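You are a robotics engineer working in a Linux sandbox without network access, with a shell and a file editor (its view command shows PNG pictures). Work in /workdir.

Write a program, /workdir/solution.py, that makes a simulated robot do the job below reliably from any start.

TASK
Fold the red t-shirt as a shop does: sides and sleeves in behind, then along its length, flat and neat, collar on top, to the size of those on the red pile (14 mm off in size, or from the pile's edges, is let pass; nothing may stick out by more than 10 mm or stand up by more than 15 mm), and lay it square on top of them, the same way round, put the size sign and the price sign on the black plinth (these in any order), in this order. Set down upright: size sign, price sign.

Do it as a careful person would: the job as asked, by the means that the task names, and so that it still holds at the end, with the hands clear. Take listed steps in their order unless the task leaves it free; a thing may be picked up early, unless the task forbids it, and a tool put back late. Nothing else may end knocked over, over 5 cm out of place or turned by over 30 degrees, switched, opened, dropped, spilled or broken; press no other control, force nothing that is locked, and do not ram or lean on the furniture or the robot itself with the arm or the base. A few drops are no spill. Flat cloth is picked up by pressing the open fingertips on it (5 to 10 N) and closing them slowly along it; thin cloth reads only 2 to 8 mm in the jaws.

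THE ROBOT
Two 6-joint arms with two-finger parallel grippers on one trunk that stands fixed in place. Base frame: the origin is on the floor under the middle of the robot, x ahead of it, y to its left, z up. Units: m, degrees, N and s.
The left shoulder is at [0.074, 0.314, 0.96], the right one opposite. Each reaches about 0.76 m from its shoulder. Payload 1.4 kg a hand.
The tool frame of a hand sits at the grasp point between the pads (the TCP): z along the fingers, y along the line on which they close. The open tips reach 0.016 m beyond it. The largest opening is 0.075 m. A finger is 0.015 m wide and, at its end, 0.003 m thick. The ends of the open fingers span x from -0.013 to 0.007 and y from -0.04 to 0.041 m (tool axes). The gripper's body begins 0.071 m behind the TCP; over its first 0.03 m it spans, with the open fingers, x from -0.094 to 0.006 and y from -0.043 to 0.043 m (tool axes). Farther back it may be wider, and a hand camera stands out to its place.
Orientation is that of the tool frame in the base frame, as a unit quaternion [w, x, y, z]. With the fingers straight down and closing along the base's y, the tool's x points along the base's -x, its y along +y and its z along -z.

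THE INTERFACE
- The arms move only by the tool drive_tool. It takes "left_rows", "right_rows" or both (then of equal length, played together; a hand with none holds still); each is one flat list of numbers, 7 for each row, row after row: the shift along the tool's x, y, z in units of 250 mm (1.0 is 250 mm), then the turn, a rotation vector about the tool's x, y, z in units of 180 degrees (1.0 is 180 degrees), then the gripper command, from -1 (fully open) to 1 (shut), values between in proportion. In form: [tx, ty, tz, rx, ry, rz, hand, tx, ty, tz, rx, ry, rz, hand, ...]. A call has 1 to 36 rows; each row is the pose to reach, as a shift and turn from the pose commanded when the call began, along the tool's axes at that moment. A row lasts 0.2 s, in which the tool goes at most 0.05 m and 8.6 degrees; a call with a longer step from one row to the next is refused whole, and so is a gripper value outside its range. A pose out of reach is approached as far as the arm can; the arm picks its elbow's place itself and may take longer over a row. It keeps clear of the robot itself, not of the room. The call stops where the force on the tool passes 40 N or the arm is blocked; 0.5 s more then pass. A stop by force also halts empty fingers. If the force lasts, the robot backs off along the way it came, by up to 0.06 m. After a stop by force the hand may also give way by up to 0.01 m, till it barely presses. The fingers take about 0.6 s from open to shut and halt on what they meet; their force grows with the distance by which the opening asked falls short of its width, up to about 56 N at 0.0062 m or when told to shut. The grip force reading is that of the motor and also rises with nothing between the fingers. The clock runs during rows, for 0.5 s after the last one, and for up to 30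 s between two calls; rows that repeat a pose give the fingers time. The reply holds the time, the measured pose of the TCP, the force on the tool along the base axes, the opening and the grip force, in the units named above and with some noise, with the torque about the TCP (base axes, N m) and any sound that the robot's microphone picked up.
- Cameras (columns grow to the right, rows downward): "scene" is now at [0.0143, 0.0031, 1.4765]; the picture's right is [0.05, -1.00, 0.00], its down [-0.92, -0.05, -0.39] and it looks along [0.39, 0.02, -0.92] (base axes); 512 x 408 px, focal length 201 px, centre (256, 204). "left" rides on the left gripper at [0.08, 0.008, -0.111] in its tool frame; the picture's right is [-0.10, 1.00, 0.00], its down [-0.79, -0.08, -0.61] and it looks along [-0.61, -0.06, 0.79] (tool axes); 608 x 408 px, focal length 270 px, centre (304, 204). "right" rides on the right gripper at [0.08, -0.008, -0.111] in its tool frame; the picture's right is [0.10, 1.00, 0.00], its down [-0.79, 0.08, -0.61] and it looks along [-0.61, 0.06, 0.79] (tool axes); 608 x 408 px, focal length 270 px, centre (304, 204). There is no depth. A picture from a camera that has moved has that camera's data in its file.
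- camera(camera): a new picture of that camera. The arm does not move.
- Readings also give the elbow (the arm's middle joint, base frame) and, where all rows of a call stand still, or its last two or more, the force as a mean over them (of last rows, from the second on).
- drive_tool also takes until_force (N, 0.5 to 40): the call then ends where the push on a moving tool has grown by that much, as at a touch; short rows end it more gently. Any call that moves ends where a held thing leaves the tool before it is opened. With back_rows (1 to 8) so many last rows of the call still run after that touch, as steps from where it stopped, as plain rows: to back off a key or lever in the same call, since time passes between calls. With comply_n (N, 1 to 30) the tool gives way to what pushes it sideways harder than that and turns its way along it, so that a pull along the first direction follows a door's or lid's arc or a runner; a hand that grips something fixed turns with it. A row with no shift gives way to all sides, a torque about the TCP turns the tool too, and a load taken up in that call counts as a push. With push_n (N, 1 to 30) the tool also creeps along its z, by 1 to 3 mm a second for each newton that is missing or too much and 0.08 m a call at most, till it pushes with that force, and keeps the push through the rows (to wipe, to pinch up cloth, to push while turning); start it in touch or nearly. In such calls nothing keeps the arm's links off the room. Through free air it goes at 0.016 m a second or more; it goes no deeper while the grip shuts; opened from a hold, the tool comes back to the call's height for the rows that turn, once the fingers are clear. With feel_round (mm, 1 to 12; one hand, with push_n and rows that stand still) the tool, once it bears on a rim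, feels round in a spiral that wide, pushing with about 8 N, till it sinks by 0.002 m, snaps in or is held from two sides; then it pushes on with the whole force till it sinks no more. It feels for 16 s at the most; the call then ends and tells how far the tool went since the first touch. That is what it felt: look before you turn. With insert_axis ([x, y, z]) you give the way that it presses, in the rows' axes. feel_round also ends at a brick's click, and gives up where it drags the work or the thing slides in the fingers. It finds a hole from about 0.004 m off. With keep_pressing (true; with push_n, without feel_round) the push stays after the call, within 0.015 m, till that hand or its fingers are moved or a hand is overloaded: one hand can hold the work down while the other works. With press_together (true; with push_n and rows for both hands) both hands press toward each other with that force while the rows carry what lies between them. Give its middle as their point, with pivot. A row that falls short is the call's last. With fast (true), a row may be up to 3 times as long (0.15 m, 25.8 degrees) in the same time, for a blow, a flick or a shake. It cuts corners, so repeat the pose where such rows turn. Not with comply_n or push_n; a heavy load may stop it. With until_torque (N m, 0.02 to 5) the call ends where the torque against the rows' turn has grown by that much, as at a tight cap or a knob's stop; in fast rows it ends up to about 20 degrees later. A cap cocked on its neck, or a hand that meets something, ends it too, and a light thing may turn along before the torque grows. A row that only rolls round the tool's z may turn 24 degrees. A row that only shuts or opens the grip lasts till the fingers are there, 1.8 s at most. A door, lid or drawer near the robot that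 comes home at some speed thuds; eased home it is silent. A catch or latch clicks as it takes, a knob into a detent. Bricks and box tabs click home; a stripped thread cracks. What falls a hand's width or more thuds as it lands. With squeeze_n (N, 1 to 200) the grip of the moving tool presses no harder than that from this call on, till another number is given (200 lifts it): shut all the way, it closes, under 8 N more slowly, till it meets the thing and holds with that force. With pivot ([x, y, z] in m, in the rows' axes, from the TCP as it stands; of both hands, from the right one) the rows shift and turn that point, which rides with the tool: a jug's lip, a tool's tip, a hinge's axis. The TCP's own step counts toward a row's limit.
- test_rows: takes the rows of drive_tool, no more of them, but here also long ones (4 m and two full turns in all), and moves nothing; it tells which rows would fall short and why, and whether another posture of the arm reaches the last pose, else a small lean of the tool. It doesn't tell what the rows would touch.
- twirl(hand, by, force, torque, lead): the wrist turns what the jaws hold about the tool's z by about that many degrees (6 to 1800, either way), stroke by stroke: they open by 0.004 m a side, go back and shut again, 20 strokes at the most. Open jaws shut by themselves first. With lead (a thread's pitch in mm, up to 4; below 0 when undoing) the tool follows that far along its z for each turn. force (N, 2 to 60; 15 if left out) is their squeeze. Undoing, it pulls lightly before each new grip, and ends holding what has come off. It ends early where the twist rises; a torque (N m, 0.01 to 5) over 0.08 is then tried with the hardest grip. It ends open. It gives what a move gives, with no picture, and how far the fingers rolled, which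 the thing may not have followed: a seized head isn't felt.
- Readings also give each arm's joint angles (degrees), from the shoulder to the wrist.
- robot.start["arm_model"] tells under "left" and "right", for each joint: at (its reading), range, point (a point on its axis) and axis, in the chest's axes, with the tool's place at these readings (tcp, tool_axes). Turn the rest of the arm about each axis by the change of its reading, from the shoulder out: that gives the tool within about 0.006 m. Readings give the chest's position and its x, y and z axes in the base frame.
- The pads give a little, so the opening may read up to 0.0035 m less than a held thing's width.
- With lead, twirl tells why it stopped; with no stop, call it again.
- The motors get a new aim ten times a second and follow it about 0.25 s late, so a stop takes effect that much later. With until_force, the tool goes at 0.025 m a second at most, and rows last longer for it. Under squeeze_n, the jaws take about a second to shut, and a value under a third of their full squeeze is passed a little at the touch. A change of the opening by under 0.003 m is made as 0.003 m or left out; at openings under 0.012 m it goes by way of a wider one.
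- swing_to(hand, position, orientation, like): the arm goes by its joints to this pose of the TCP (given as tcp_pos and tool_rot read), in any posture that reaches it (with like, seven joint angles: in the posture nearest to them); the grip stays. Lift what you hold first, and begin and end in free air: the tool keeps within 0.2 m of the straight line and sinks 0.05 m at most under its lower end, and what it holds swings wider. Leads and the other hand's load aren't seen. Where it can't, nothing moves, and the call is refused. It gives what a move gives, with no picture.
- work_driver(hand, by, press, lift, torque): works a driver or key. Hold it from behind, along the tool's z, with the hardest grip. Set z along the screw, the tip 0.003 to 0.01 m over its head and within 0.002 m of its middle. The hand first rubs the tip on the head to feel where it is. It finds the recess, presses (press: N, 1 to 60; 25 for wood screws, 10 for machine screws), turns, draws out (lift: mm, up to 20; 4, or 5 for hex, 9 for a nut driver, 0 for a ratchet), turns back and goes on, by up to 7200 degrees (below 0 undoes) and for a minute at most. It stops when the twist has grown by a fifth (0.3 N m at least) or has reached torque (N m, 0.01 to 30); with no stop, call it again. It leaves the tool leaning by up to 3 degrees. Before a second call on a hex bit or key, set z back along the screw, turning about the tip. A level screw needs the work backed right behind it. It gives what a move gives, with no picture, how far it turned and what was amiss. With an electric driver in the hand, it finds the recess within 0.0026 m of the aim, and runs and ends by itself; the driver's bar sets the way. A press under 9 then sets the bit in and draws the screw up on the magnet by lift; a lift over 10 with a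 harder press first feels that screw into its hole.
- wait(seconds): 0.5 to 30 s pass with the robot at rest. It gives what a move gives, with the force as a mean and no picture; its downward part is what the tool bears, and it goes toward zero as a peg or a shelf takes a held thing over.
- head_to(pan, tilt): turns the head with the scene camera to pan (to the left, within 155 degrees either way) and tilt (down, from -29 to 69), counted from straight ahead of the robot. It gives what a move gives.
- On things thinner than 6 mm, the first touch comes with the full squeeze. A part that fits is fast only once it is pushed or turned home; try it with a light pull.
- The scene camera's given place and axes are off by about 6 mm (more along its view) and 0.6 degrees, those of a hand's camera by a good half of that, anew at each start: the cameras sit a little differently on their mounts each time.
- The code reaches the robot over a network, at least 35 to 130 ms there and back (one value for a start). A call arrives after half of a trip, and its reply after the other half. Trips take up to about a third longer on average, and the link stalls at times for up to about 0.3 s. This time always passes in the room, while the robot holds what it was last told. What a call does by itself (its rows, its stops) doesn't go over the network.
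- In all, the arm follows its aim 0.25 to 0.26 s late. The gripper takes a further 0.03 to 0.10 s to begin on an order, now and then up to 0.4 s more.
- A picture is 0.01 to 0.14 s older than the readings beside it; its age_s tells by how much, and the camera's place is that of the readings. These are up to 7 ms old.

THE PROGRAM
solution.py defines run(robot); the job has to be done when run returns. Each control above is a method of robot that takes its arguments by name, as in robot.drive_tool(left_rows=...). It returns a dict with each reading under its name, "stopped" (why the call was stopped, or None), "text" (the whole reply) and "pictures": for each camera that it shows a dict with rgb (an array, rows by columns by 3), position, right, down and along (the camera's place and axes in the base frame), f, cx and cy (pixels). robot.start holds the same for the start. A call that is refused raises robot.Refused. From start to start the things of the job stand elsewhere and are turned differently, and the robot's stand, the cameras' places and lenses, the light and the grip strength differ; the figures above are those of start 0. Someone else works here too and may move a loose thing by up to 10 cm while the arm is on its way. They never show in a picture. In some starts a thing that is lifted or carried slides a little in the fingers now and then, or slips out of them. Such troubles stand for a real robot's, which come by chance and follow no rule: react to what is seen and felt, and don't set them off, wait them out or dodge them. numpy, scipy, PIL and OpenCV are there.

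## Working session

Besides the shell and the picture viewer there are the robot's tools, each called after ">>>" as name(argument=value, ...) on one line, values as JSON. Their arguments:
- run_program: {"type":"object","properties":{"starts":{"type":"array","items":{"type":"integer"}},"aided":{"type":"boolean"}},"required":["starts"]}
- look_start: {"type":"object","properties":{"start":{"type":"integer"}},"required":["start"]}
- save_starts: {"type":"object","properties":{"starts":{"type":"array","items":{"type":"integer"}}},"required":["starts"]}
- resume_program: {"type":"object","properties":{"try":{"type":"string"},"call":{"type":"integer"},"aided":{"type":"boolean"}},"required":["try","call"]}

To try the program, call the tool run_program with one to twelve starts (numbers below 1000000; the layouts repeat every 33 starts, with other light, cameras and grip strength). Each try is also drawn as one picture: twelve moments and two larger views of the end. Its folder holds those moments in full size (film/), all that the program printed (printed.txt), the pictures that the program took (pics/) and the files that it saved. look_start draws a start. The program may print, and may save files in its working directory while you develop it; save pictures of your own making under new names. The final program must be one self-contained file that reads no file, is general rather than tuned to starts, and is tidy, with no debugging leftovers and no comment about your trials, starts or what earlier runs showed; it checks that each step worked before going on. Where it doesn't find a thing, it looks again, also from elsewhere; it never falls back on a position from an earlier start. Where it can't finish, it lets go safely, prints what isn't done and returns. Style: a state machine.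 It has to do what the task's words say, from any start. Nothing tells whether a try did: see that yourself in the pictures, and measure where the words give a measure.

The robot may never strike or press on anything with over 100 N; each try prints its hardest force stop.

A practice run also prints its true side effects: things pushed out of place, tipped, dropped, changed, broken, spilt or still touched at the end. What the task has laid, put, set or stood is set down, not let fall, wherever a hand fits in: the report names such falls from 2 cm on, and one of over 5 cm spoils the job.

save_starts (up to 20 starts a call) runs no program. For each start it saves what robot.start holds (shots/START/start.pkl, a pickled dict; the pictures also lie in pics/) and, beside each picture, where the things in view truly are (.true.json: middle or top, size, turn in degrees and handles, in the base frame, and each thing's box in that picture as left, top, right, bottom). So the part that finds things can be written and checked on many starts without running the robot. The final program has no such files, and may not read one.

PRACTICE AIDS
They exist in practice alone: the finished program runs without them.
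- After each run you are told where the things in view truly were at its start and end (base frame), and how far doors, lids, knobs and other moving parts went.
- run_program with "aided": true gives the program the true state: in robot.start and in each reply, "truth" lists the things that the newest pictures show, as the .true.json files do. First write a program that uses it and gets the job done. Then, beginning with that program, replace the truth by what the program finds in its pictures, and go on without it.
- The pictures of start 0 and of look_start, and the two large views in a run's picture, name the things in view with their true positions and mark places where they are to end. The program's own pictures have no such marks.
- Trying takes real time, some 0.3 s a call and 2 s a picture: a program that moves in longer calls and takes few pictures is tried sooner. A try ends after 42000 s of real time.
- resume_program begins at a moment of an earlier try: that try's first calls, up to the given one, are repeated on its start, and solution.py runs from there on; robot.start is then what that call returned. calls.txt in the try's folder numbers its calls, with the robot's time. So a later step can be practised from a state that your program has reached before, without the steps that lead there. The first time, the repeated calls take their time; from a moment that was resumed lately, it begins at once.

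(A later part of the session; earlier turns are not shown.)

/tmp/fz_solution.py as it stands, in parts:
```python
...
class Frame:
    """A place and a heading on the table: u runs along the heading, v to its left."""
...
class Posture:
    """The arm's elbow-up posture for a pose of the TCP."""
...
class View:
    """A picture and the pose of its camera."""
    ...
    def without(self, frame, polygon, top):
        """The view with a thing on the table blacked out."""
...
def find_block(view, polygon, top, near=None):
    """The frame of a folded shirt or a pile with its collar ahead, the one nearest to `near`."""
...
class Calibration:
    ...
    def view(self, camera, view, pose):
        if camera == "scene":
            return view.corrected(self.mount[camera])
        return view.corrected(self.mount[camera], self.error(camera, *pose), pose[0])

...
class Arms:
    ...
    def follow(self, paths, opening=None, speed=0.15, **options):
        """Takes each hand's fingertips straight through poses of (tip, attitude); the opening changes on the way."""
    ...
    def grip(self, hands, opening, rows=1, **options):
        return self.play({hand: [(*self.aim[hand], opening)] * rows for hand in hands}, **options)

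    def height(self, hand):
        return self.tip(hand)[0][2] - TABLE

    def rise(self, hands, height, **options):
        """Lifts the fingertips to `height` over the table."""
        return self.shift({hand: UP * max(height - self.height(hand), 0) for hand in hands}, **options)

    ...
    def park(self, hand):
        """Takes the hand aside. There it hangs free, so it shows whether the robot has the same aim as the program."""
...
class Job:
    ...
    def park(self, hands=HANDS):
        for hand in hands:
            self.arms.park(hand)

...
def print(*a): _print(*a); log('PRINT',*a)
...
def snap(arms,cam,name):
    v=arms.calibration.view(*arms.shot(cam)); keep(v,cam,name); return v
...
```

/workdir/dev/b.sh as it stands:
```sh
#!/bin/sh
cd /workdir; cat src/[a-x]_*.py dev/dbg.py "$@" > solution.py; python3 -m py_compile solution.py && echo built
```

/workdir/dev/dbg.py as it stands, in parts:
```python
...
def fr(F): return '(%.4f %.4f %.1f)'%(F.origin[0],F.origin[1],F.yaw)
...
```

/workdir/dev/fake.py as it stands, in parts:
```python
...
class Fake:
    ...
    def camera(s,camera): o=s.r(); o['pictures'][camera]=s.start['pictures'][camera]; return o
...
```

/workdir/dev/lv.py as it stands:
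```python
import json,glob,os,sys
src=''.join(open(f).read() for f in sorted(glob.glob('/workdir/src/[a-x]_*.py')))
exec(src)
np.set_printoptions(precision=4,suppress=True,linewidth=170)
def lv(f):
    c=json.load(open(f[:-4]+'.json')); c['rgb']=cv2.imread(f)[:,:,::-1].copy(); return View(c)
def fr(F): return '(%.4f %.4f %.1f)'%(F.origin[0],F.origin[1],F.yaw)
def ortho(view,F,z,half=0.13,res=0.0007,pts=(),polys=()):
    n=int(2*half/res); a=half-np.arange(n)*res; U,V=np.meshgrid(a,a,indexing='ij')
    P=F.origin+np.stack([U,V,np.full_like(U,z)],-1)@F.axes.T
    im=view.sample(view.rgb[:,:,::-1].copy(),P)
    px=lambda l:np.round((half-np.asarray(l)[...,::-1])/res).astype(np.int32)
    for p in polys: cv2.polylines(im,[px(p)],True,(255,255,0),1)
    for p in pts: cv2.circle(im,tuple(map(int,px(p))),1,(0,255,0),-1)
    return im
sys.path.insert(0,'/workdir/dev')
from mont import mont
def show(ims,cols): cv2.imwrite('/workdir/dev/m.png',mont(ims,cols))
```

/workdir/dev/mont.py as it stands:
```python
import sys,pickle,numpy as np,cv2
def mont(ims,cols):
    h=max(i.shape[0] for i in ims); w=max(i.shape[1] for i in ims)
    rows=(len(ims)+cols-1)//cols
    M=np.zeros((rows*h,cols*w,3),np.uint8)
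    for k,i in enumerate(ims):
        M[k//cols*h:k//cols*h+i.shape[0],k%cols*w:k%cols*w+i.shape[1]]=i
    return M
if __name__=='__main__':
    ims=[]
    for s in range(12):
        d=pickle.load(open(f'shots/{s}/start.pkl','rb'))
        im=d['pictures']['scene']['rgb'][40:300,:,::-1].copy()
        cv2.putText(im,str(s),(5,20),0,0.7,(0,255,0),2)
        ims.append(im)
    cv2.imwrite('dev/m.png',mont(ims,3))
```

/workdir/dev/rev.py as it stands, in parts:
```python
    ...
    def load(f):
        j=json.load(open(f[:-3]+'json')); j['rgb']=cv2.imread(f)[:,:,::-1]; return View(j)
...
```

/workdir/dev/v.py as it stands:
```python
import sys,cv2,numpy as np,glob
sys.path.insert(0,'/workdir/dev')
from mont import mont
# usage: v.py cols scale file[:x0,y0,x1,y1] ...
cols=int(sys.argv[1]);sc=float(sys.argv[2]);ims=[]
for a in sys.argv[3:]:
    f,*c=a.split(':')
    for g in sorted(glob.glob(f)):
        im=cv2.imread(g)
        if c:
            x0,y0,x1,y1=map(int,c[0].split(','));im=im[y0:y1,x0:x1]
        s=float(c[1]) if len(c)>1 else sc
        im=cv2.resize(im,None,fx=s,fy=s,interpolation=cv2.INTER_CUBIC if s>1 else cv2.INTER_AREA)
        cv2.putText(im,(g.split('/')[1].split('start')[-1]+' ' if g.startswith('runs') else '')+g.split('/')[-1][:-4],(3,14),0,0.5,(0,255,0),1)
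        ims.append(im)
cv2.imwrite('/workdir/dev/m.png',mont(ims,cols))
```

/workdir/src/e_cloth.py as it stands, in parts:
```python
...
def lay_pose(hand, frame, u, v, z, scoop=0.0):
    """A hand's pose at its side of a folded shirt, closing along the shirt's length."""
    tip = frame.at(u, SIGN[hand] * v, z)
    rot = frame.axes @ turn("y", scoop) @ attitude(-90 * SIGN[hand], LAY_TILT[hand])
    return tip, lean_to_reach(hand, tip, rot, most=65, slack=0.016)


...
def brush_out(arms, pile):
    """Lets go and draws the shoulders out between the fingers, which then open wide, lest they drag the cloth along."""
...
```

```bash
cd /workdir && sed -n 205,237p runs/114_start40018/calls.txt | tr '\n' ';'; echo; awk '/STATE stack/,/STATE flatten/' runs/112_start4110/log.txt | cut -c1-150 | head -60; ls runs/114_start40021/pics/*_left.png | tail -8; python3 dev/v.py 3 1 runs/114_start40018/pics/243_scene.png:180,170,380,304:3 runs/114_start40018/pics/252_left.png runs/114_start40018/pics/253_right.png "runs/112_start4110/v*_stack_s.png:180,150,380,284:3" "runs/112_start4110/v*_stack_l.png" "runs/112_start4110/v*_stack_r.png" "runs/113_start4220/v*_stack_s.png:180,150,380,284:3" "runs/113_start4220/v*_stack_l.png" "runs/113_start4220/v*_stack_r.png"
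```

```text
205 380.8 s drive_tool;206 381.7 s drive_tool;207 386.5 s drive_tool;208 388.2 s drive_tool;209 391.6 s drive_tool;210 391.7 s camera;211 391.9 s camera;212 398.7 s drive_tool;213 404.9 s drive_tool;214 406.1 s drive_tool;215 407.0 s drive_tool;216 407.8 s drive_tool;217 415.4 s drive_tool;218 417.2 s drive_tool;219 417.2 s camera;220 417.3 s camera;221 419.6 s drive_tool;222 422.8 s drive_tool;223 426.4 s drive_tool;224 428.0 s drive_tool;225 429.1 s drive_tool;226 430.3 s drive_tool;227 431.3 s drive_tool;228 432.5 s drive_tool;229 433.4 s drive_tool;230 436.6 s drive_tool;231 439.8 s drive_tool;232 442.9 s drive_tool;233 445.7 s drive_tool;234 446.6 s drive_tool;235 452.7 s drive_tool;236 458.9 s drive_tool;237 458.9 s camera;
STATE stack call 212 t 403.3 shirt (0.4075 0.0743 -0.1) pile (0.4659 -0.1251 5.9)
  #213 t=410.8 l n=33 tip=[421.7 100.6 180.9] d=[-2. -1.  1.] z=[ 0.09  0.15 -0.99] F=[-6.7, 5.5, -1.8] w=75.0 gf=0.0 wall=1729   
  pic v37_pktop_l
MEAS pk (0.4075 0.0743 -0.1) u [-95. 111.] v [-119.   82.] size [[206. 200.]]
  #215 t=418.1 l n=33 tip=[173.6 563.  234.3] d=[ 1. -1. -0.] z=[-0.07  0.02 -1.  ] F=[1.3, 2.8, 2.1] w=75.0 gf=0.1 wall=1733   
  pic v38_stack_s
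  package (0.4077 0.0743 0.0) want (0.4075 0.0743 -0.1) size [163. 162.]
  #217 t=425.0 l n=29 tip=[463.  127.5  49.9] d=[-1.  0. -0.] z=[-0.1  -0.59 -0.8 ] F=[6.5, -0.4, -1.2] w=66.0 gf=0.1 wall=1738   
  #218 t=431.0 r n=27 tip=[464.2  20.3  50.5] d=[ 0. -1.  1.] z=[-0.11  0.5  -0.86] F=[-7.9, -4.3, 0.8] w=66.0 gf=0.0 wall=1742   
  #219 t=432.2 l n=3 tip=[463.7 126.1   9. ] d=[-0. -1.  1.] z=[-0.1  -0.59 -0.8 ] F=[0.9, 0.3, 1.4] w=66.0 gf=0.1 wall=1747   
  #219 t=432.2 r n=3 tip=[464.2  21.2   9.1] d=[ 1. -0.  1.] z=[-0.11  0.5  -0.86] F=[0.0, 0.1, 3.0] w=66.0 gf=0.2 wall=1747   
  #220 t=433.2 l n=2 tip=[462.9 125.4   4.8] d=[-1. -2.  6.] z=[-0.11 -0.59 -0.8 ] F=[-1.5, 0.9, 11.3] w=65.8 gf=0.1 wall=1761   
  #220 t=433.2 r n=2 tip=[463.3  21.8   4.9] d=[-0.  0.  6.] z=[-0.12  0.5  -0.86] F=[-3.1, -1.7, 7.8] w=66.0 gf=0.1 wall=1761   
  #221 t=434.1 l n=1 tip=[462.9 125.4   4.8] d=[-1. -2.  6.] z=[-0.11 -0.59 -0.8 ] F=[-1.7, 2.1, 9.6] w=65.8 gf=0.1 wall=1775   
  #221 t=434.1 r n=1 tip=[462.8  22.1   4.6] d=[-1.  1.  7.] z=[-0.12  0.51 -0.85] F=[-5.9, -3.3, 9.7] w=65.8 gf=0.1 wall=1775   
  #222 t=441.7 l n=11 tip=[437.1 119.8   5.9] d=[ 5. -7.  7.] z=[-0.09 -0.62 -0.78] F=[4.7, 1.1, 6.6] w=7.8 gf=11.7 wall=1921   
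  #222 t=441.7 r n=11 tip=[438.7  29.    5.7] d=[8. 7. 8.] z=[-0.09  0.53 -0.84] F=[-1.8, -2.2, 8.3] w=7.7 gf=15.8 wall=1921   
  #223 t=443.4 l n=6 tip=[414.3 125.8  82.6] d=[-1. -3.  1.] z=[-0.11 -0.6  -0.8 ] F=[6.9, -0.8, -2.6] w=7.0 gf=7.2 wall=1962   
  #223 t=443.4 r n=6 tip=[416.4  21.2  81.7] d=[-0.  2. -0.] z=[-0.12  0.51 -0.85] F=[5.9, 3.5, -0.3] w=7.5 gf=13.6 wall=1962   
  pic v39_stack_l
  pic v40_stack_r
  #226 t=446.0 l n=9 tip=[326.9 126.2 171.1] d=[-0. -3.  1.] z=[-0.  -0.6 -0.8] F=[4.0, -0.1, 0.2] w=7.0 gf=7.0 wall=2004   
  #226 t=446.0 r n=9 tip=[328.3  20.3 169.5] d=[-0.  1. -1.] z=[-0.01  0.51 -0.86] F=[4.2, 2.7, 1.1] w=7.5 gf=13.8 wall=2004   
  #227 t=448.8 l n=11 tip=[348.1 -86.7 209. ] d=[-1. -3.  2.] z=[ 0.06 -0.59 -0.8 ] F=[-4.0, 4.2, -2.0] w=7.0 gf=6.3 wall=2057   
  #227 t=448.8 r n=11 tip=[ 361.3 -194.3  206.3] d=[-1. -1. -1.] z=[-0.05  0.5  -0.86] F=[-1.2, 1.5, -1.3] w=7.5 gf=13.8 wall=2057   
  #228 t=452.4 l n=15 tip=[493.4 -71.7  59.6] d=[-1. -3.  2.] z=[ 0.05 -0.59 -0.8 ] F=[-7.9, 3.9, 0.7] w=7.0 gf=6.8 wall=2127   
  #228 t=452.4 r n=15 tip=[ 505.1 -177.9   58.7] d=[-2.  0.  1.] z=[-0.06  0.5  -0.86] F=[-8.5, -0.6, 1.1] w=7.5 gf=13.7 wall=2127   
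  #229 t=458.6 l n=2 tip=[493.8 -71.3  59.6] d=[-1. -2.  2.] z=[ 0.06 -0.59 -0.81] F=[-0.9, 1.3, 0.9] w=29.9 gf=0.1 wall=2223   
  #229 t=458.6 r n=2 tip=[ 505.5 -177.9   59.5] d=[-2.  0.  1.] z=[-0.06  0.5  -0.86] F=[-3.9, 0.0, 0.1] w=30.4 gf=0.0 wall=2223   
  #230 t=459.8 l n=3 tip=[514.6 -68.8  64.9] d=[-2. -2.  1.] z=[ 0.06 -0.59 -0.81] F=[-8.6, 5.8, -0.7] w=29.9 gf=0.0 wall=2236   
  #230 t=459.8 r n=3 tip=[ 526.2 -176.2   64.6] d=[-1. -0.  1.] z=[-0.05  0.5  -0.86] F=[-9.8, -0.4, -0.5] w=30.4 gf=0.1 wall=2236   
  #231 t=461.0 l n=3 tip=[536.5 -65.4  64.1] d=[-3. -1. -1.] z=[ 0.1  -0.61 -0.78] F=[9.8, -6.0, -0.4] w=70.2 gf=0.1 wall=2248   
  #231 t=461.0 r n=3 tip=[ 550.5 -174.    64.1] d=[ 0. -0.  0.] z=[-0.05  0.5  -0.86] F=[-10.6, -0.2, -0.5] w=70.4 gf=0.0 wall=2248   
  #232 t=462.0 l n=2 tip=[550.4 -64.4  65.5] d=[-2. -2. -0.] z=[ 0.13 -0.63 -0.76] F=[-8.0, 3.0, -0.4] w=40.5 gf=0.1 wall=2259   
  #232 t=462.0 r n=2 tip=[ 562.6 -172.2   65. ] d=[-1.  0.  1.] z=[-0.04  0.5  -0.87] F=[-7.7, -0.9, 0.1] w=40.5 gf=0.1 wall=2259   
  #233 t=462.9 l n=2 tip=[550.3 -64.7  99.4] d=[-2. -2. -1.] z=[ 0.14 -0.64 -0.75] F=[11.9, -5.9, -1.1] w=40.5 gf=0.0 wall=2265   
  #233 t=462.9 r n=2 tip=[ 563.  -172.7   97.1] d=[-0. -0. -2.] z=[-0.03  0.5  -0.86] F=[-6.1, 0.2, -3.2] w=40.5 gf=0.0 wall=2265   
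  TRUE stack shirt [0.453, -0.139, 0.792] top 0.815 own [[0.507, -0.133, 0.789], [0.525, -0.16, 0.793]] neck [0.543, -0.138, 0.782]
  TRUE stack T [0.47, -0.135, 0.77] -85.0 0
  TRUE stack B [0.468, -0.131, 0.75] -85.0 0
STATE flatten call 233 t 462.9 shirt (0.4077 0.0743 0.0) pile (0.4659 -0.1251 5.9)
runs/114_start40021/pics/060_left.png
runs/114_start40021/pics/075_left.png
runs/114_start40021/pics/078_left.png
runs/114_start40021/pics/246_left.png
runs/114_start40021/pics/284_left.png
runs/114_start40021/pics/286_left.png
runs/114_start40021/pics/317_left.png
runs/114_start40021/pics/319_left.png
```

View /workdir/dev/m.png

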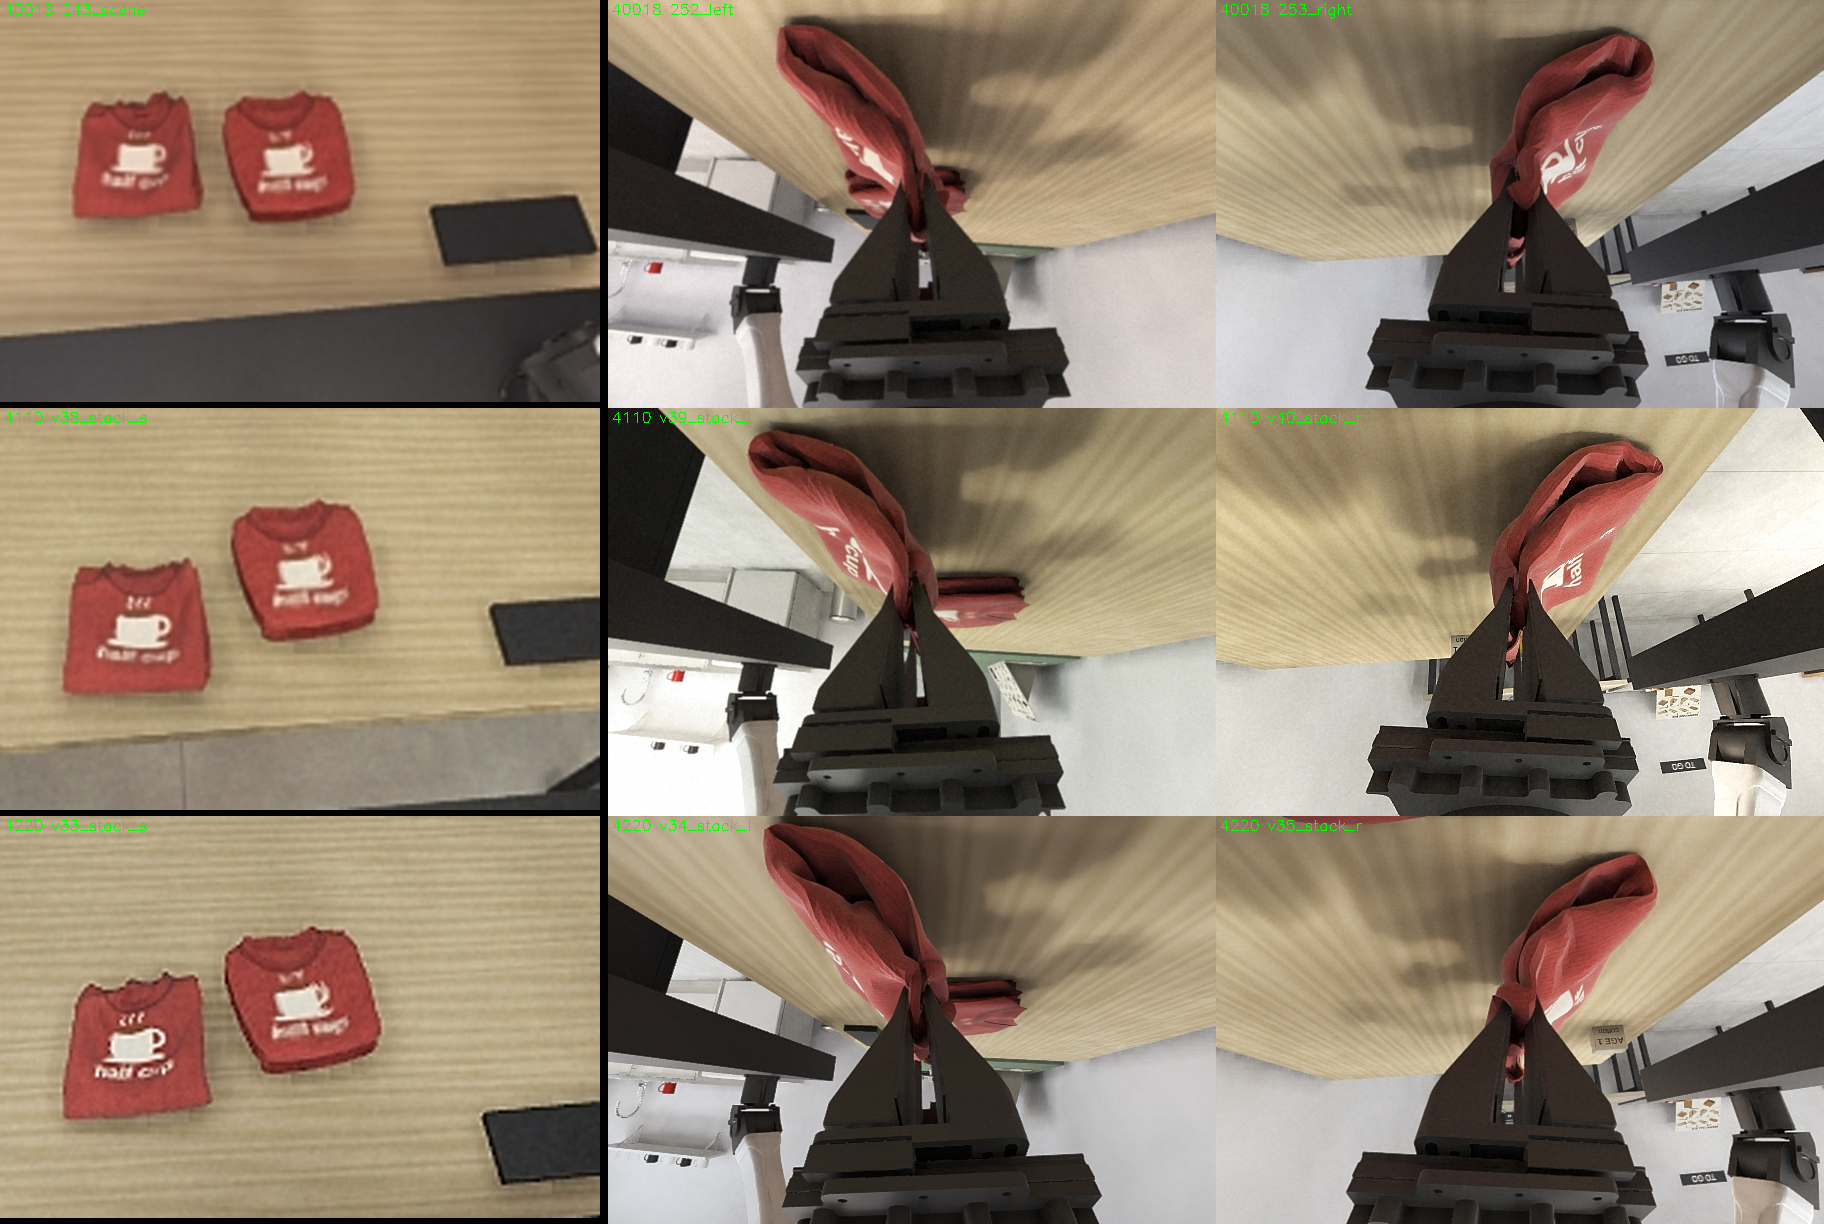

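```bash
cd /workdir && grep " 452.4 " runs/112_start4110/calls.txt; awk '/STATE stack/,/STATE flatten/' runs/113_start4220/log.txt | grep " l n=" | cut -c1-60 | tail -8; cat > solution.py <<'EOF'
def run(robot):
    for c in ("scene","left","right"):
        r=robot.camera(camera=c)
        for t in r.get("truth") or []:
            if "shirt" in t["name"]: print(c,t["name"],t["centre"],t.get("yaw"))
    print(robot.start["left_gripper_width"],robot.start["right_gripper_width"])
EOF
```

```text
228 452.4 s drive_tool
  #198 t=399.8 l n=9 tip=[331.4 122.5 169.4] d=[-0. -2. -1.]
  #199 t=402.9 l n=12 tip=[334.1 -90.1 208.2] d=[-0. -2.  1.
  #200 t=406.5 l n=15 tip=[478.4 -66.4  59. ] d=[ 0. -1.  1.
  #201 t=412.3 l n=2 tip=[478.  -66.1  59.1] d=[-0. -1.  1.]
  #202 t=413.5 l n=3 tip=[499.3 -61.5  64.4] d=[-0. -0.  0.]
  #203 t=414.8 l n=3 tip=[522.5 -58.   64.5] d=[-0. -0.  1.]
  #204 t=415.8 l n=2 tip=[535.5 -56.8  65.3] d=[-0. -1.  1.]
  #205 t=416.9 l n=2 tip=[535.  -57.   96.8] d=[-0. -1. -2.]
```

>>> resume_program(try="114_start40018", call=223, aided=true)

```text
start 40018: the program ran to its end; ended at 427 s after 3 calls; force stops 0; side effects: tee pile was pushed out of place; kids tee is still touched; picture: runs/116_start40018/film.png
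truly, at the start (base frame, m): red t-shirt middle [0.473, -0.021, 0.742], its own corners (two of the hem, then the upper outer ends) [[0.327, -0.194, 0.742], [0.265, 0.068, 0.745], [0.511, 0.202, 0.743], [0.607, -0.205, 0.743]], the middle of its top edge [0.63, 0.016, 0.742], 100% lying open; size sign middle [0.247, 0.277, 0.761], turned -47.0 degrees; black plinth top [0.265, -0.39, 0.755], turned -90.0 degrees; price sign middle [0.406, 0.27, 0.761], turned -65.0 degrees; folded red t-shirt middle [0.406, -0.48, 0.77], turned -93.0 degrees; folded red t-shirt middle [0.403, -0.48, 0.75], turned -95.0 degrees
truly, at the end (base frame, m): red t-shirt middle [0.38, -0.127, 0.795], its own corners (two of the hem, then the upper outer ends) [[0.425, -0.105, 0.81], [0.423, -0.147, 0.812], [0.402, -0.081, 0.793], [0.391, -0.15, 0.785]], the middle of its top edge [0.432, -0.138, 0.802], 21% lying open; black plinth top [0.265, -0.39, 0.755], turned -90.0 degrees; folded red t-shirt middle [0.39, -0.124, 0.77], turned -87.0 degrees; folded red t-shirt middle [0.389, -0.122, 0.75], turned -87.0 degrees
scene red t-shirt [0.38, -0.127, 0.795] None
scene folded red t-shirt [0.39, -0.124, 0.77] -87.0
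scene folded red t-shirt [0.389, -0.122, 0.75] -87.0
left red t-shirt [0.38, -0.127, 0.795] None
left folded red t-shirt [0.39, -0.124, 0.77] -87.0
left folded red t-shirt [0.389, -0.122, 0.75] -87.0
right red t-shirt [0.38, -0.127, 0.795] None
right folded red t-shirt [0.39, -0.124, 0.77] -87.0
right folded red t-shirt [0.389, -0.122, 0.75] -87.0
0.0081 0.0078
```

>>> resume_program(try="112_start4110", call=228, aided=true)

```text
start 4110: the program ran to its end; ended at 453 s after 3 calls; force stops 0; side effects: tee pile was pushed out of place; kids tee is still touched; picture: runs/117_start4110/film.png
truly, at the start (base frame, m): red t-shirt middle [0.509, -0.09, 0.742], its own corners (two of the hem, then the upper outer ends) [[0.317, -0.212, 0.742], [0.337, 0.057, 0.745], [0.611, 0.112, 0.743], [0.581, -0.305, 0.743]], the middle of its top edge [0.669, -0.102, 0.742], 100% lying open; size sign middle [0.367, 0.215, 0.761], turned 1.0 degrees; black plinth top [0.365, -0.44, 0.755], turned -90.0 degrees; price sign middle [0.372, 0.287, 0.761], turned 145.0 degrees; folded red t-shirt middle [0.52, -0.454, 0.77], turned -72.0 degrees; folded red t-shirt middle [0.517, -0.447, 0.75], turned -75.0 degrees
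truly, at the end (base frame, m): red t-shirt middle [0.452, -0.139, 0.795], its own corners (two of the hem, then the upper outer ends) [[0.503, -0.133, 0.795], [0.506, -0.161, 0.812], [0.456, -0.089, 0.795], [0.473, -0.165, 0.785]], the middle of its top edge [0.512, -0.14, 0.8], 22% lying open; size sign middle [0.494, 0.377, 0.761], turned -1.0 degrees; folded red t-shirt middle [0.47, -0.135, 0.77], turned -85.0 degrees; folded red t-shirt middle [0.468, -0.131, 0.75], turned -85.0 degrees
scene red t-shirt [0.452, -0.139, 0.795] None
scene folded red t-shirt [0.47, -0.135, 0.77] -85.0
scene folded red t-shirt [0.468, -0.131, 0.75] -85.0
left red t-shirt [0.452, -0.139, 0.795] None
left folded red t-shirt [0.47, -0.135, 0.77] -85.0
left folded red t-shirt [0.468, -0.131, 0.75] -85.0
right red t-shirt [0.452, -0.139, 0.795] None
right folded red t-shirt [0.47, -0.135, 0.77] -85.0
right folded red t-shirt [0.468, -0.131, 0.75] -85.0
0.007 0.0075
```

>>> resume_program(try="113_start4220", call=200, aided=true)

```text
start 4220: the program ran to its end; ended at 407 s after 3 calls; force stops 0; side effects: tee pile was pushed out of place; kids tee is still touched; picture: runs/118_start4220/film.png
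truly, at the start (base frame, m): red t-shirt middle [0.433, 0.02, 0.742], its own corners (two of the hem, then the upper outer ends) [[0.256, -0.122, 0.742], [0.245, 0.147, 0.745], [0.512, 0.233, 0.743], [0.529, -0.185, 0.743]], the middle of its top edge [0.593, 0.027, 0.742], 100% lying open; size sign middle [0.266, 0.31, 0.761], turned 3.0 degrees; black plinth top [0.265, -0.39, 0.755], turned -90.0 degrees; price sign middle [0.389, 0.278, 0.761], turned 78.0 degrees; folded red t-shirt middle [0.46, -0.44, 0.77], turned -112.0 degrees; folded red t-shirt middle [0.457, -0.44, 0.75], turned -114.0 degrees
truly, at the end (base frame, m): red t-shirt middle [0.453, -0.123, 0.796], its own corners (two of the hem, then the upper outer ends) [[0.5, -0.104, 0.807], [0.502, -0.119, 0.801], [0.481, -0.082, 0.793], [0.46, -0.154, 0.789]], the middle of its top edge [0.519, -0.118, 0.8], 22% lying open; size sign middle [0.266, 0.31, 0.761], turned 3.0 degrees; black plinth top [0.265, -0.39, 0.755], turned -90.0 degrees; folded red t-shirt middle [0.463, -0.123, 0.77], turned -83.0 degrees; folded red t-shirt middle [0.463, -0.119, 0.75], turned -83.0 degrees
scene red t-shirt [0.453, -0.123, 0.796] None
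scene folded red t-shirt [0.463, -0.123, 0.77] -83.0
scene folded red t-shirt [0.463, -0.119, 0.75] -83.0
left red t-shirt [0.453, -0.123, 0.796] None
left folded red t-shirt [0.463, -0.123, 0.77] -83.0
left folded red t-shirt [0.463, -0.119, 0.75] -83.0
right red t-shirt [0.453, -0.123, 0.796] None
right folded red t-shirt [0.463, -0.123, 0.77] -83.0
right folded red t-shirt [0.463, -0.119, 0.75] -83.0
0.0073 0.0079
```

```bash
cd /workdir; python3 dev/v.py 3 1 "runs/116_*/pics/*scene.png:180,170,380,304:3" "runs/116_*/pics/*left.png" "runs/116_*/pics/*right.png" "runs/117_*/pics/*scene.png:180,150,380,284:3" "runs/117_*/pics/*left.png" "runs/117_*/pics/*right.png" "runs/118_*/pics/*scene.png:180,150,380,284:3" "runs/118_*/pics/*left.png" "runs/118_*/pics/*right.png"
```

```text
(no output)
```

View /workdir/dev/m.png

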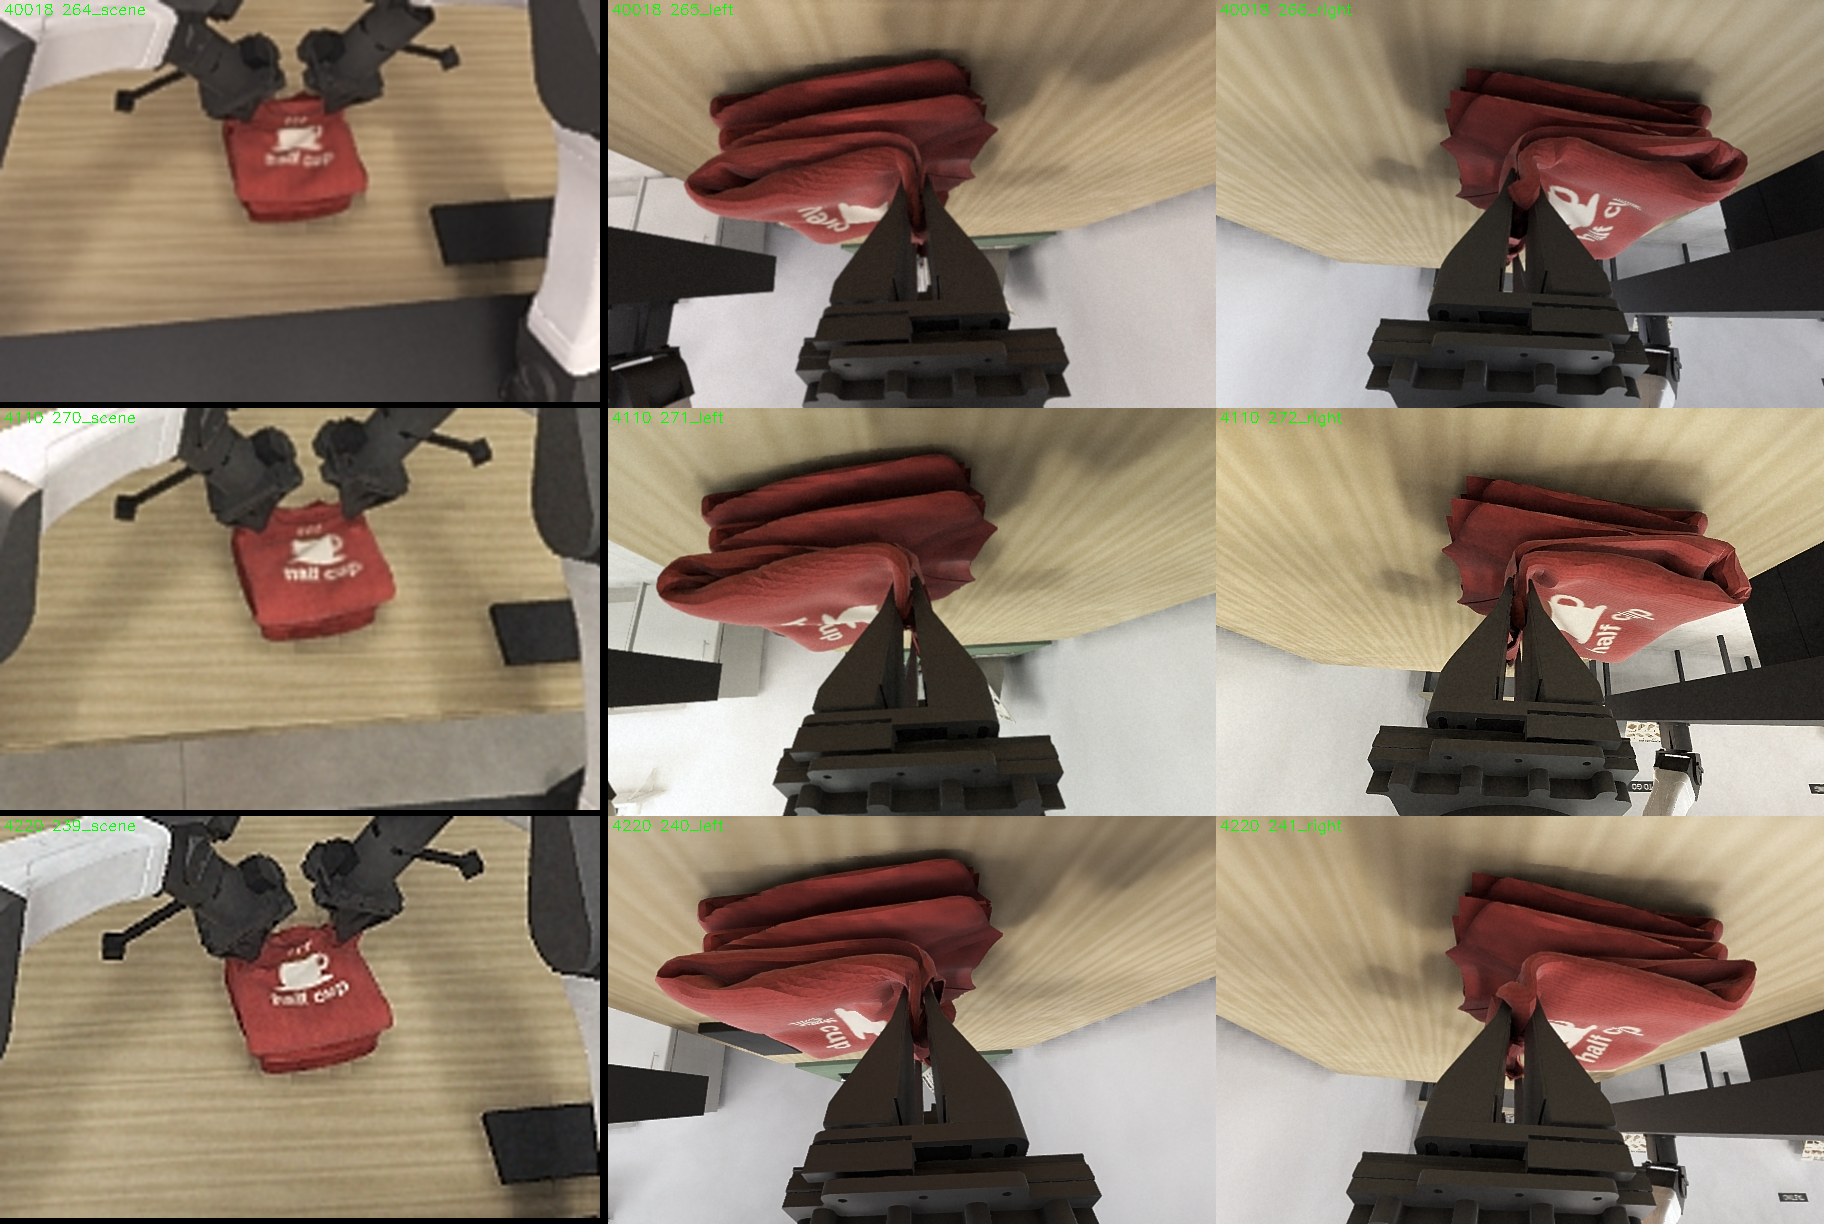

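```bash
cd /workdir && cat > dev/e40.py <<'EOF'
REVIVE=('probe',Frame((0.41,0.075),0))
def where(a,tag):
    snap(a,'scene',tag); s=TRUTH['red t-shirt']; t=TRUTH['folded red t-shirtT']
    print(tag,((np.array(s['centre'])-t['centre'])*1000).round(),'neck',((np.array(s['neck'])-t['centre'])*1000).round(),'T',t['centre'])
def probe(j):
    a=j.arms
    f='/workdir/runs/114_start40018/pics/242_scene.png'; c=json.load(open(f[:-3]+'json')); c['rgb']=cv2.imread(f)[:,:,::-1]
    v=a.calibration.view('scene',View(c),None); j.pile=pile=find_block(v.without(j.shirt,PACKAGE*1.05,PACKAGE_TOP),PILE,PILE_TOP,Frame((0.4,-0.12),4)); print(fr(pile))
    where(a,'held')
    brush_out(a,pile); where(a,'brushed')
    for h in HANDS: snap(a,h,'brushed')
    a.grip(HANDS,0.046)
    for u,v in PATS:
        a.follow({hand:[lay_pose(hand,pile,u,v,PILE_TOP+z) for z in (0.05,0.004,0.004,0.05)] for hand in HANDS},speed=0.07); where(a,'pat')
    a.rise(HANDS,PILE_TOP+0.1); j.park(); where(a,'parked')
Job.probe=probe
EOF
dev/b.sh dev/rev.py dev/e40.py
```

```text
built
```

>>> resume_program(try="114_start40018", call=223, aided=true)

```text
start 40018: the program ran to its end; ended at 461 s after 26 calls; force stops 0; side effects: tee pile was pushed out of place; picture: runs/119_start40018/film.png
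truly, at the start (base frame, m): red t-shirt middle [0.473, -0.021, 0.742], its own corners (two of the hem, then the upper outer ends) [[0.327, -0.194, 0.742], [0.265, 0.068, 0.745], [0.511, 0.202, 0.743], [0.607, -0.205, 0.743]], the middle of its top edge [0.63, 0.016, 0.742], 100% lying open; size sign middle [0.247, 0.277, 0.761], turned -47.0 degrees; black plinth top [0.265, -0.39, 0.755], turned -90.0 degrees; price sign middle [0.406, 0.27, 0.761], turned -65.0 degrees; folded red t-shirt middle [0.406, -0.48, 0.77], turned -93.0 degrees; folded red t-shirt middle [0.403, -0.48, 0.75], turned -95.0 degrees
truly, at the end (base frame, m): red t-shirt middle [0.372, -0.133, 0.791], its own corners (two of the hem, then the upper outer ends) [[0.435, -0.113, 0.79], [0.436, -0.155, 0.793], [0.393, -0.088, 0.794], [0.38, -0.154, 0.786]], the middle of its top edge [0.458, -0.141, 0.783], 29% lying open; size sign middle [0.312, 0.359, 0.761], turned 0.0 degrees; black plinth top [0.265, -0.39, 0.755], turned -90.0 degrees; price sign middle [0.429, 0.388, 0.761], turned -1.0 degrees
(0.3877 -0.1239 4.4)
held [-10.  -3.  25.] neck [ 42. -14.  32.] T [0.39, -0.124, 0.77]
brushed [-8. -2. 22.] neck [ 77. -10.  15.] T [0.39, -0.124, 0.77]
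pat [-8. -2. 22.] neck [78. -8. 13.] T [0.39, -0.124, 0.77]
pat [-7. -2. 22.] neck [78. -8. 13.] T [0.39, -0.124, 0.77]
pat [-21. -11.  21.] neck [ 64. -19.  13.] T [0.394, -0.122, 0.77]
pat [-22. -11.  21.] neck [ 64. -19.  13.] T [0.394, -0.122, 0.77]
parked [-22. -11.  21.] neck [ 64. -19.  13.] T [0.394, -0.122, 0.77]
Not done: folding the t-shirt, laying it on the pile, standing the signs on the plinth
```

```bash
cd /workdir && grep "#" runs/119_start40018/log.txt | cut -c1-260 | tail -22; cat > dev/t116.py <<'EOF'
exec(open('/workdir/dev/lv.py').read())
pile=Frame((0.3877,-0.1239),4.4)
for u,v in PATS:
    for h in HANDS:
        for z in (0.05,0.004):
            t,r=lay_pose(h,pile,u,v,PILE_TOP+z); P=Posture(h,t-r@TIP,r); print(u,h,z,r[:,2].round(2),P.joints.round(),round(P.slack,3))
EOF
python3 dev/t116.py;  python3 dev/v.py 4 1 "runs/119_*/v*_s.png:210,160,340,270:3.5"
```

```text
  #6 t=430.7 r n=2 tip=[ 445.6 -175.6   64.6] d=[ 3. -1.  1.] z=[-0.03  0.5  -0.87] F=[-3.2, -0.6, -0.3] w=29.9 gf=0.0 wall=110   
  #7 t=431.9 l n=3 tip=[457.9 -61.   63.4] d=[ 1.  2. -1.] z=[ 0.05 -0.57 -0.82] F=[-5.3, 4.0, -0.4] w=69.9 gf=0.0 wall=119   
  #7 t=431.9 r n=3 tip=[ 468.1 -173.1   65.5] d=[2. 0. 1.] z=[-0.02  0.5  -0.87] F=[-4.7, -0.4, 0.8] w=69.9 gf=0.1 wall=119   
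  #8 t=432.8 l n=2 tip=[470.9 -59.6  64.2] d=[1. 3. 0.] z=[ 0.05 -0.57 -0.82] F=[-7.2, 5.1, 0.1] w=39.7 gf=0.0 wall=127   
  #8 t=432.8 r n=2 tip=[ 480.3 -171.9   66. ] d=[2. 0. 2.] z=[-0.03  0.5  -0.87] F=[-8.9, 0.3, 0.3] w=40.0 gf=0.1 wall=127   
  #9 t=433.8 l n=2 tip=[471.  -58.7  97. ] d=[ 1.  4. -3.] z=[ 0.05 -0.57 -0.82] F=[-0.5, 0.5, -1.8] w=39.7 gf=0.0 wall=133   
  #9 t=433.8 r n=2 tip=[ 481.5 -172.1   98.1] d=[3. 0. 0.] z=[-0.03  0.49 -0.87] F=[-0.4, -0.2, -2.7] w=40.0 gf=0.0 wall=133   
  #13 t=434.7 l n=1 tip=[470.8 -59.4  97.7] d=[ 1.  3. -2.] z=[ 0.05 -0.58 -0.82] F=[3.6, -2.7, -0.1] w=45.5 gf=0.1 wall=134   
  #13 t=434.7 r n=1 tip=[ 481.5 -172.    98.1] d=[3. 0. 0.] z=[-0.03  0.49 -0.87] F=[0.0, -0.2, -1.0] w=46.1 gf=0.0 wall=134   
  #14 t=437.7 l n=12 tip=[430.  -69.1  87.3] d=[-1.  1. -3.] z=[ 0.04 -0.58 -0.81] F=[2.6, -1.2, -1.0] w=45.5 gf=0.1 wall=150   
  #14 t=437.7 r n=12 tip=[ 440.9 -170.7   89. ] d=[ 2. -1. -1.] z=[-0.03  0.5  -0.87] F=[-2.9, -0.5, -2.1] w=46.1 gf=0.1 wall=150   
  #16 t=440.9 l n=13 tip=[386.5 -65.   87.8] d=[ 0.  1. -2.] z=[ 0.05 -0.58 -0.82] F=[-0.6, 1.0, -1.8] w=45.5 gf=0.1 wall=169   
  #16 t=440.9 r n=13 tip=[ 396.1 -180.8   89.4] d=[ 1.  1. -1.] z=[-0.03  0.5  -0.86] F=[0.4, -0.6, -2.0] w=46.1 gf=0.0 wall=169   
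  #18 t=444.1 l n=13 tip=[336.  -69.6  89. ] d=[ 1.  0. -1.] z=[ 0.04 -0.58 -0.81] F=[0.8, -0.8, -3.4] w=45.5 gf=0.0 wall=196   
  #18 t=444.1 r n=13 tip=[ 346.  -186.1   88.8] d=[ 2. -1. -1.] z=[-0.03  0.5  -0.87] F=[-0.3, -0.6, -2.5] w=46.1 gf=0.0 wall=196   
  #20 t=446.9 l n=11 tip=[362.2 -73.9  88.7] d=[ 0.  2. -1.] z=[ 0.04 -0.58 -0.81] F=[0.4, 0.7, -2.0] w=45.5 gf=0.1 wall=216   
  #20 t=446.9 r n=11 tip=[ 370.1 -174.7   88.7] d=[ 0.  1. -1.] z=[-0.03  0.5  -0.87] F=[0.0, -0.6, -1.1] w=46.1 gf=0.0 wall=216   
  #22 t=447.9 l n=2 tip=[362.7 -76.  139.5] d=[ 1. -0. -2.] z=[ 0.04 -0.58 -0.81] F=[-2.1, 2.3, -2.6] w=45.5 gf=0.0 wall=217   
  #22 t=447.9 r n=2 tip=[ 369.4 -175.6  138.7] d=[-0. -0. -3.] z=[-0.03  0.5  -0.87] F=[1.0, 0.1, -3.2] w=46.1 gf=0.1 wall=217   
  #23 t=453.9 l n=27 tip=[182.9 562.8 240.4] d=[-4. -2.  8.] z=[ 0.    0.02 -1.  ] F=[-2.0, -4.1, -2.7] w=45.5 gf=0.0 wall=221   
  #24 t=454.7 l n=1 tip=[186.3 564.5 232.2] d=[-0. -0.  0.] z=[ 0.01 -0.   -1.  ] F=[2.3, 3.9, 2.2] w=45.5 gf=0.0 wall=221   
  #25 t=461.0 r n=28 tip=[ 190.1 -577.8  232.4] d=[ 2. -2. -3.] z=[ 0.04 -0.05 -1.  ] F=[0.4, -1.0, -1.3] w=46.1 gf=0.0 wall=225   
0.047 left 0.05 [ 0.05 -0.59 -0.81] [-40.  43.  79.  31. -25.  40.] 0.081
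0.047 left 0.004 [ 0.05 -0.59 -0.81] [-40.  48.  83.  23. -25.  40.] 0.091
0.047 right 0.05 [-0.04  0.5  -0.87] [ 12.  31.  97.  48.  30. -82.] 0.13
0.047 right 0.004 [-0.04  0.5  -0.87] [ 12.  35. 101.  39.  30. -82.] 0.143
0.003 left 0.05 [ 0.05 -0.59 -0.81] [-43.  35.  93.  24. -24.  37.] 0.118
0.003 left 0.004 [ 0.05 -0.59 -0.81] [-43.  40.  96.  15. -24.  37.] 0.128
0.003 right 0.05 [-0.04  0.5  -0.87] [ 11.  22. 110.  44.  30. -82.] 0.172
0.003 right 0.004 [-0.04  0.5  -0.87] [ 11.  27. 114.  34.  30. -82.] 0.186
-0.048 left 0.05 [ 0.05 -0.59 -0.81] [-48.  29. 104.  17. -21.  32.] 0.152
-0.048 left 0.004 [ 0.05 -0.59 -0.81] [-48.  34. 108.   8. -21.  32.] 0.163
-0.048 right 0.05 [-0.04  0.5  -0.87] [ 13.  12. 124.  40.  30. -81.] 0.219
-0.048 right 0.004 [-0.04  0.5  -0.87] [ 13.  19. 128.  29.  30. -81.] 0.236
-0.022 left 0.05 [ 0.05 -0.59 -0.81] [-46.  33.  97.  21. -22.  34.] 0.13
-0.022 left 0.004 [ 0.05 -0.59 -0.81] [-46.  38. 100.  12. -22.  34.] 0.14
-0.022 right 0.05 [-0.04  0.5  -0.87] [ 13.  17. 117.  41.  30. -80.] 0.195
-0.022 right 0.004 [-0.04  0.5  -0.87] [ 13.  23. 121.  31.  30. -80.] 0.21
```

View /workdir/dev/m.png

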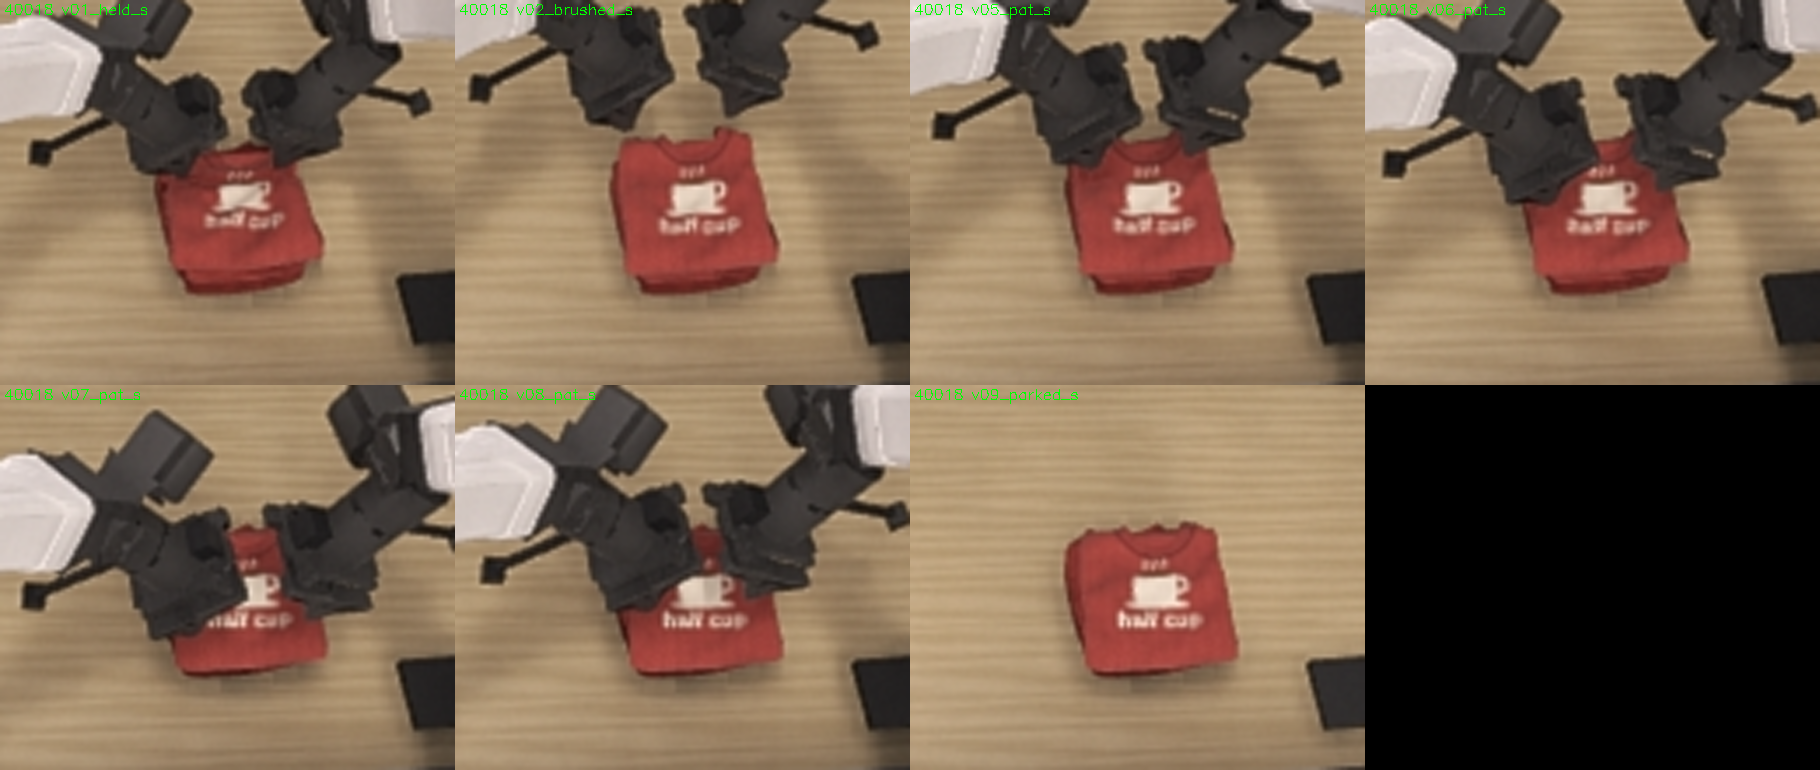

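```bash
cd /workdir && python3 - <<'EOF'
s=open('dev/e40.py').read()
a=s.index("    for u,v in PATS:"); b=s.index("Job.probe")
s=s[:a]+'''    for u,v in PATS[2:3]:
        for z in (0.05,0.02,0.012,0.008,0.004,0.001,0.05):
            a.follow({hand:[lay_pose(hand,pile,u,v,PILE_TOP+z)] for hand in HANDS},speed=0.07); where(a,'pat%d'%(z*1000))
            print('   tilt',TRUTH['folded red t-shirtT']['tilt'],[(round(a.height(h)*1000),a.reading[h+'_force']) for h in HANDS])
            if z in(0.012,0.004): snap(a,'right','pat'); snap(a,'left','pat')
'''+s[b:]
s=s.replace("    for h in HANDS: snap(a,h,'brushed')\n","")
open('dev/e41.py','w').write(s)
EOF
dev/b.sh dev/rev.py dev/e41.py
```

```text
built
```

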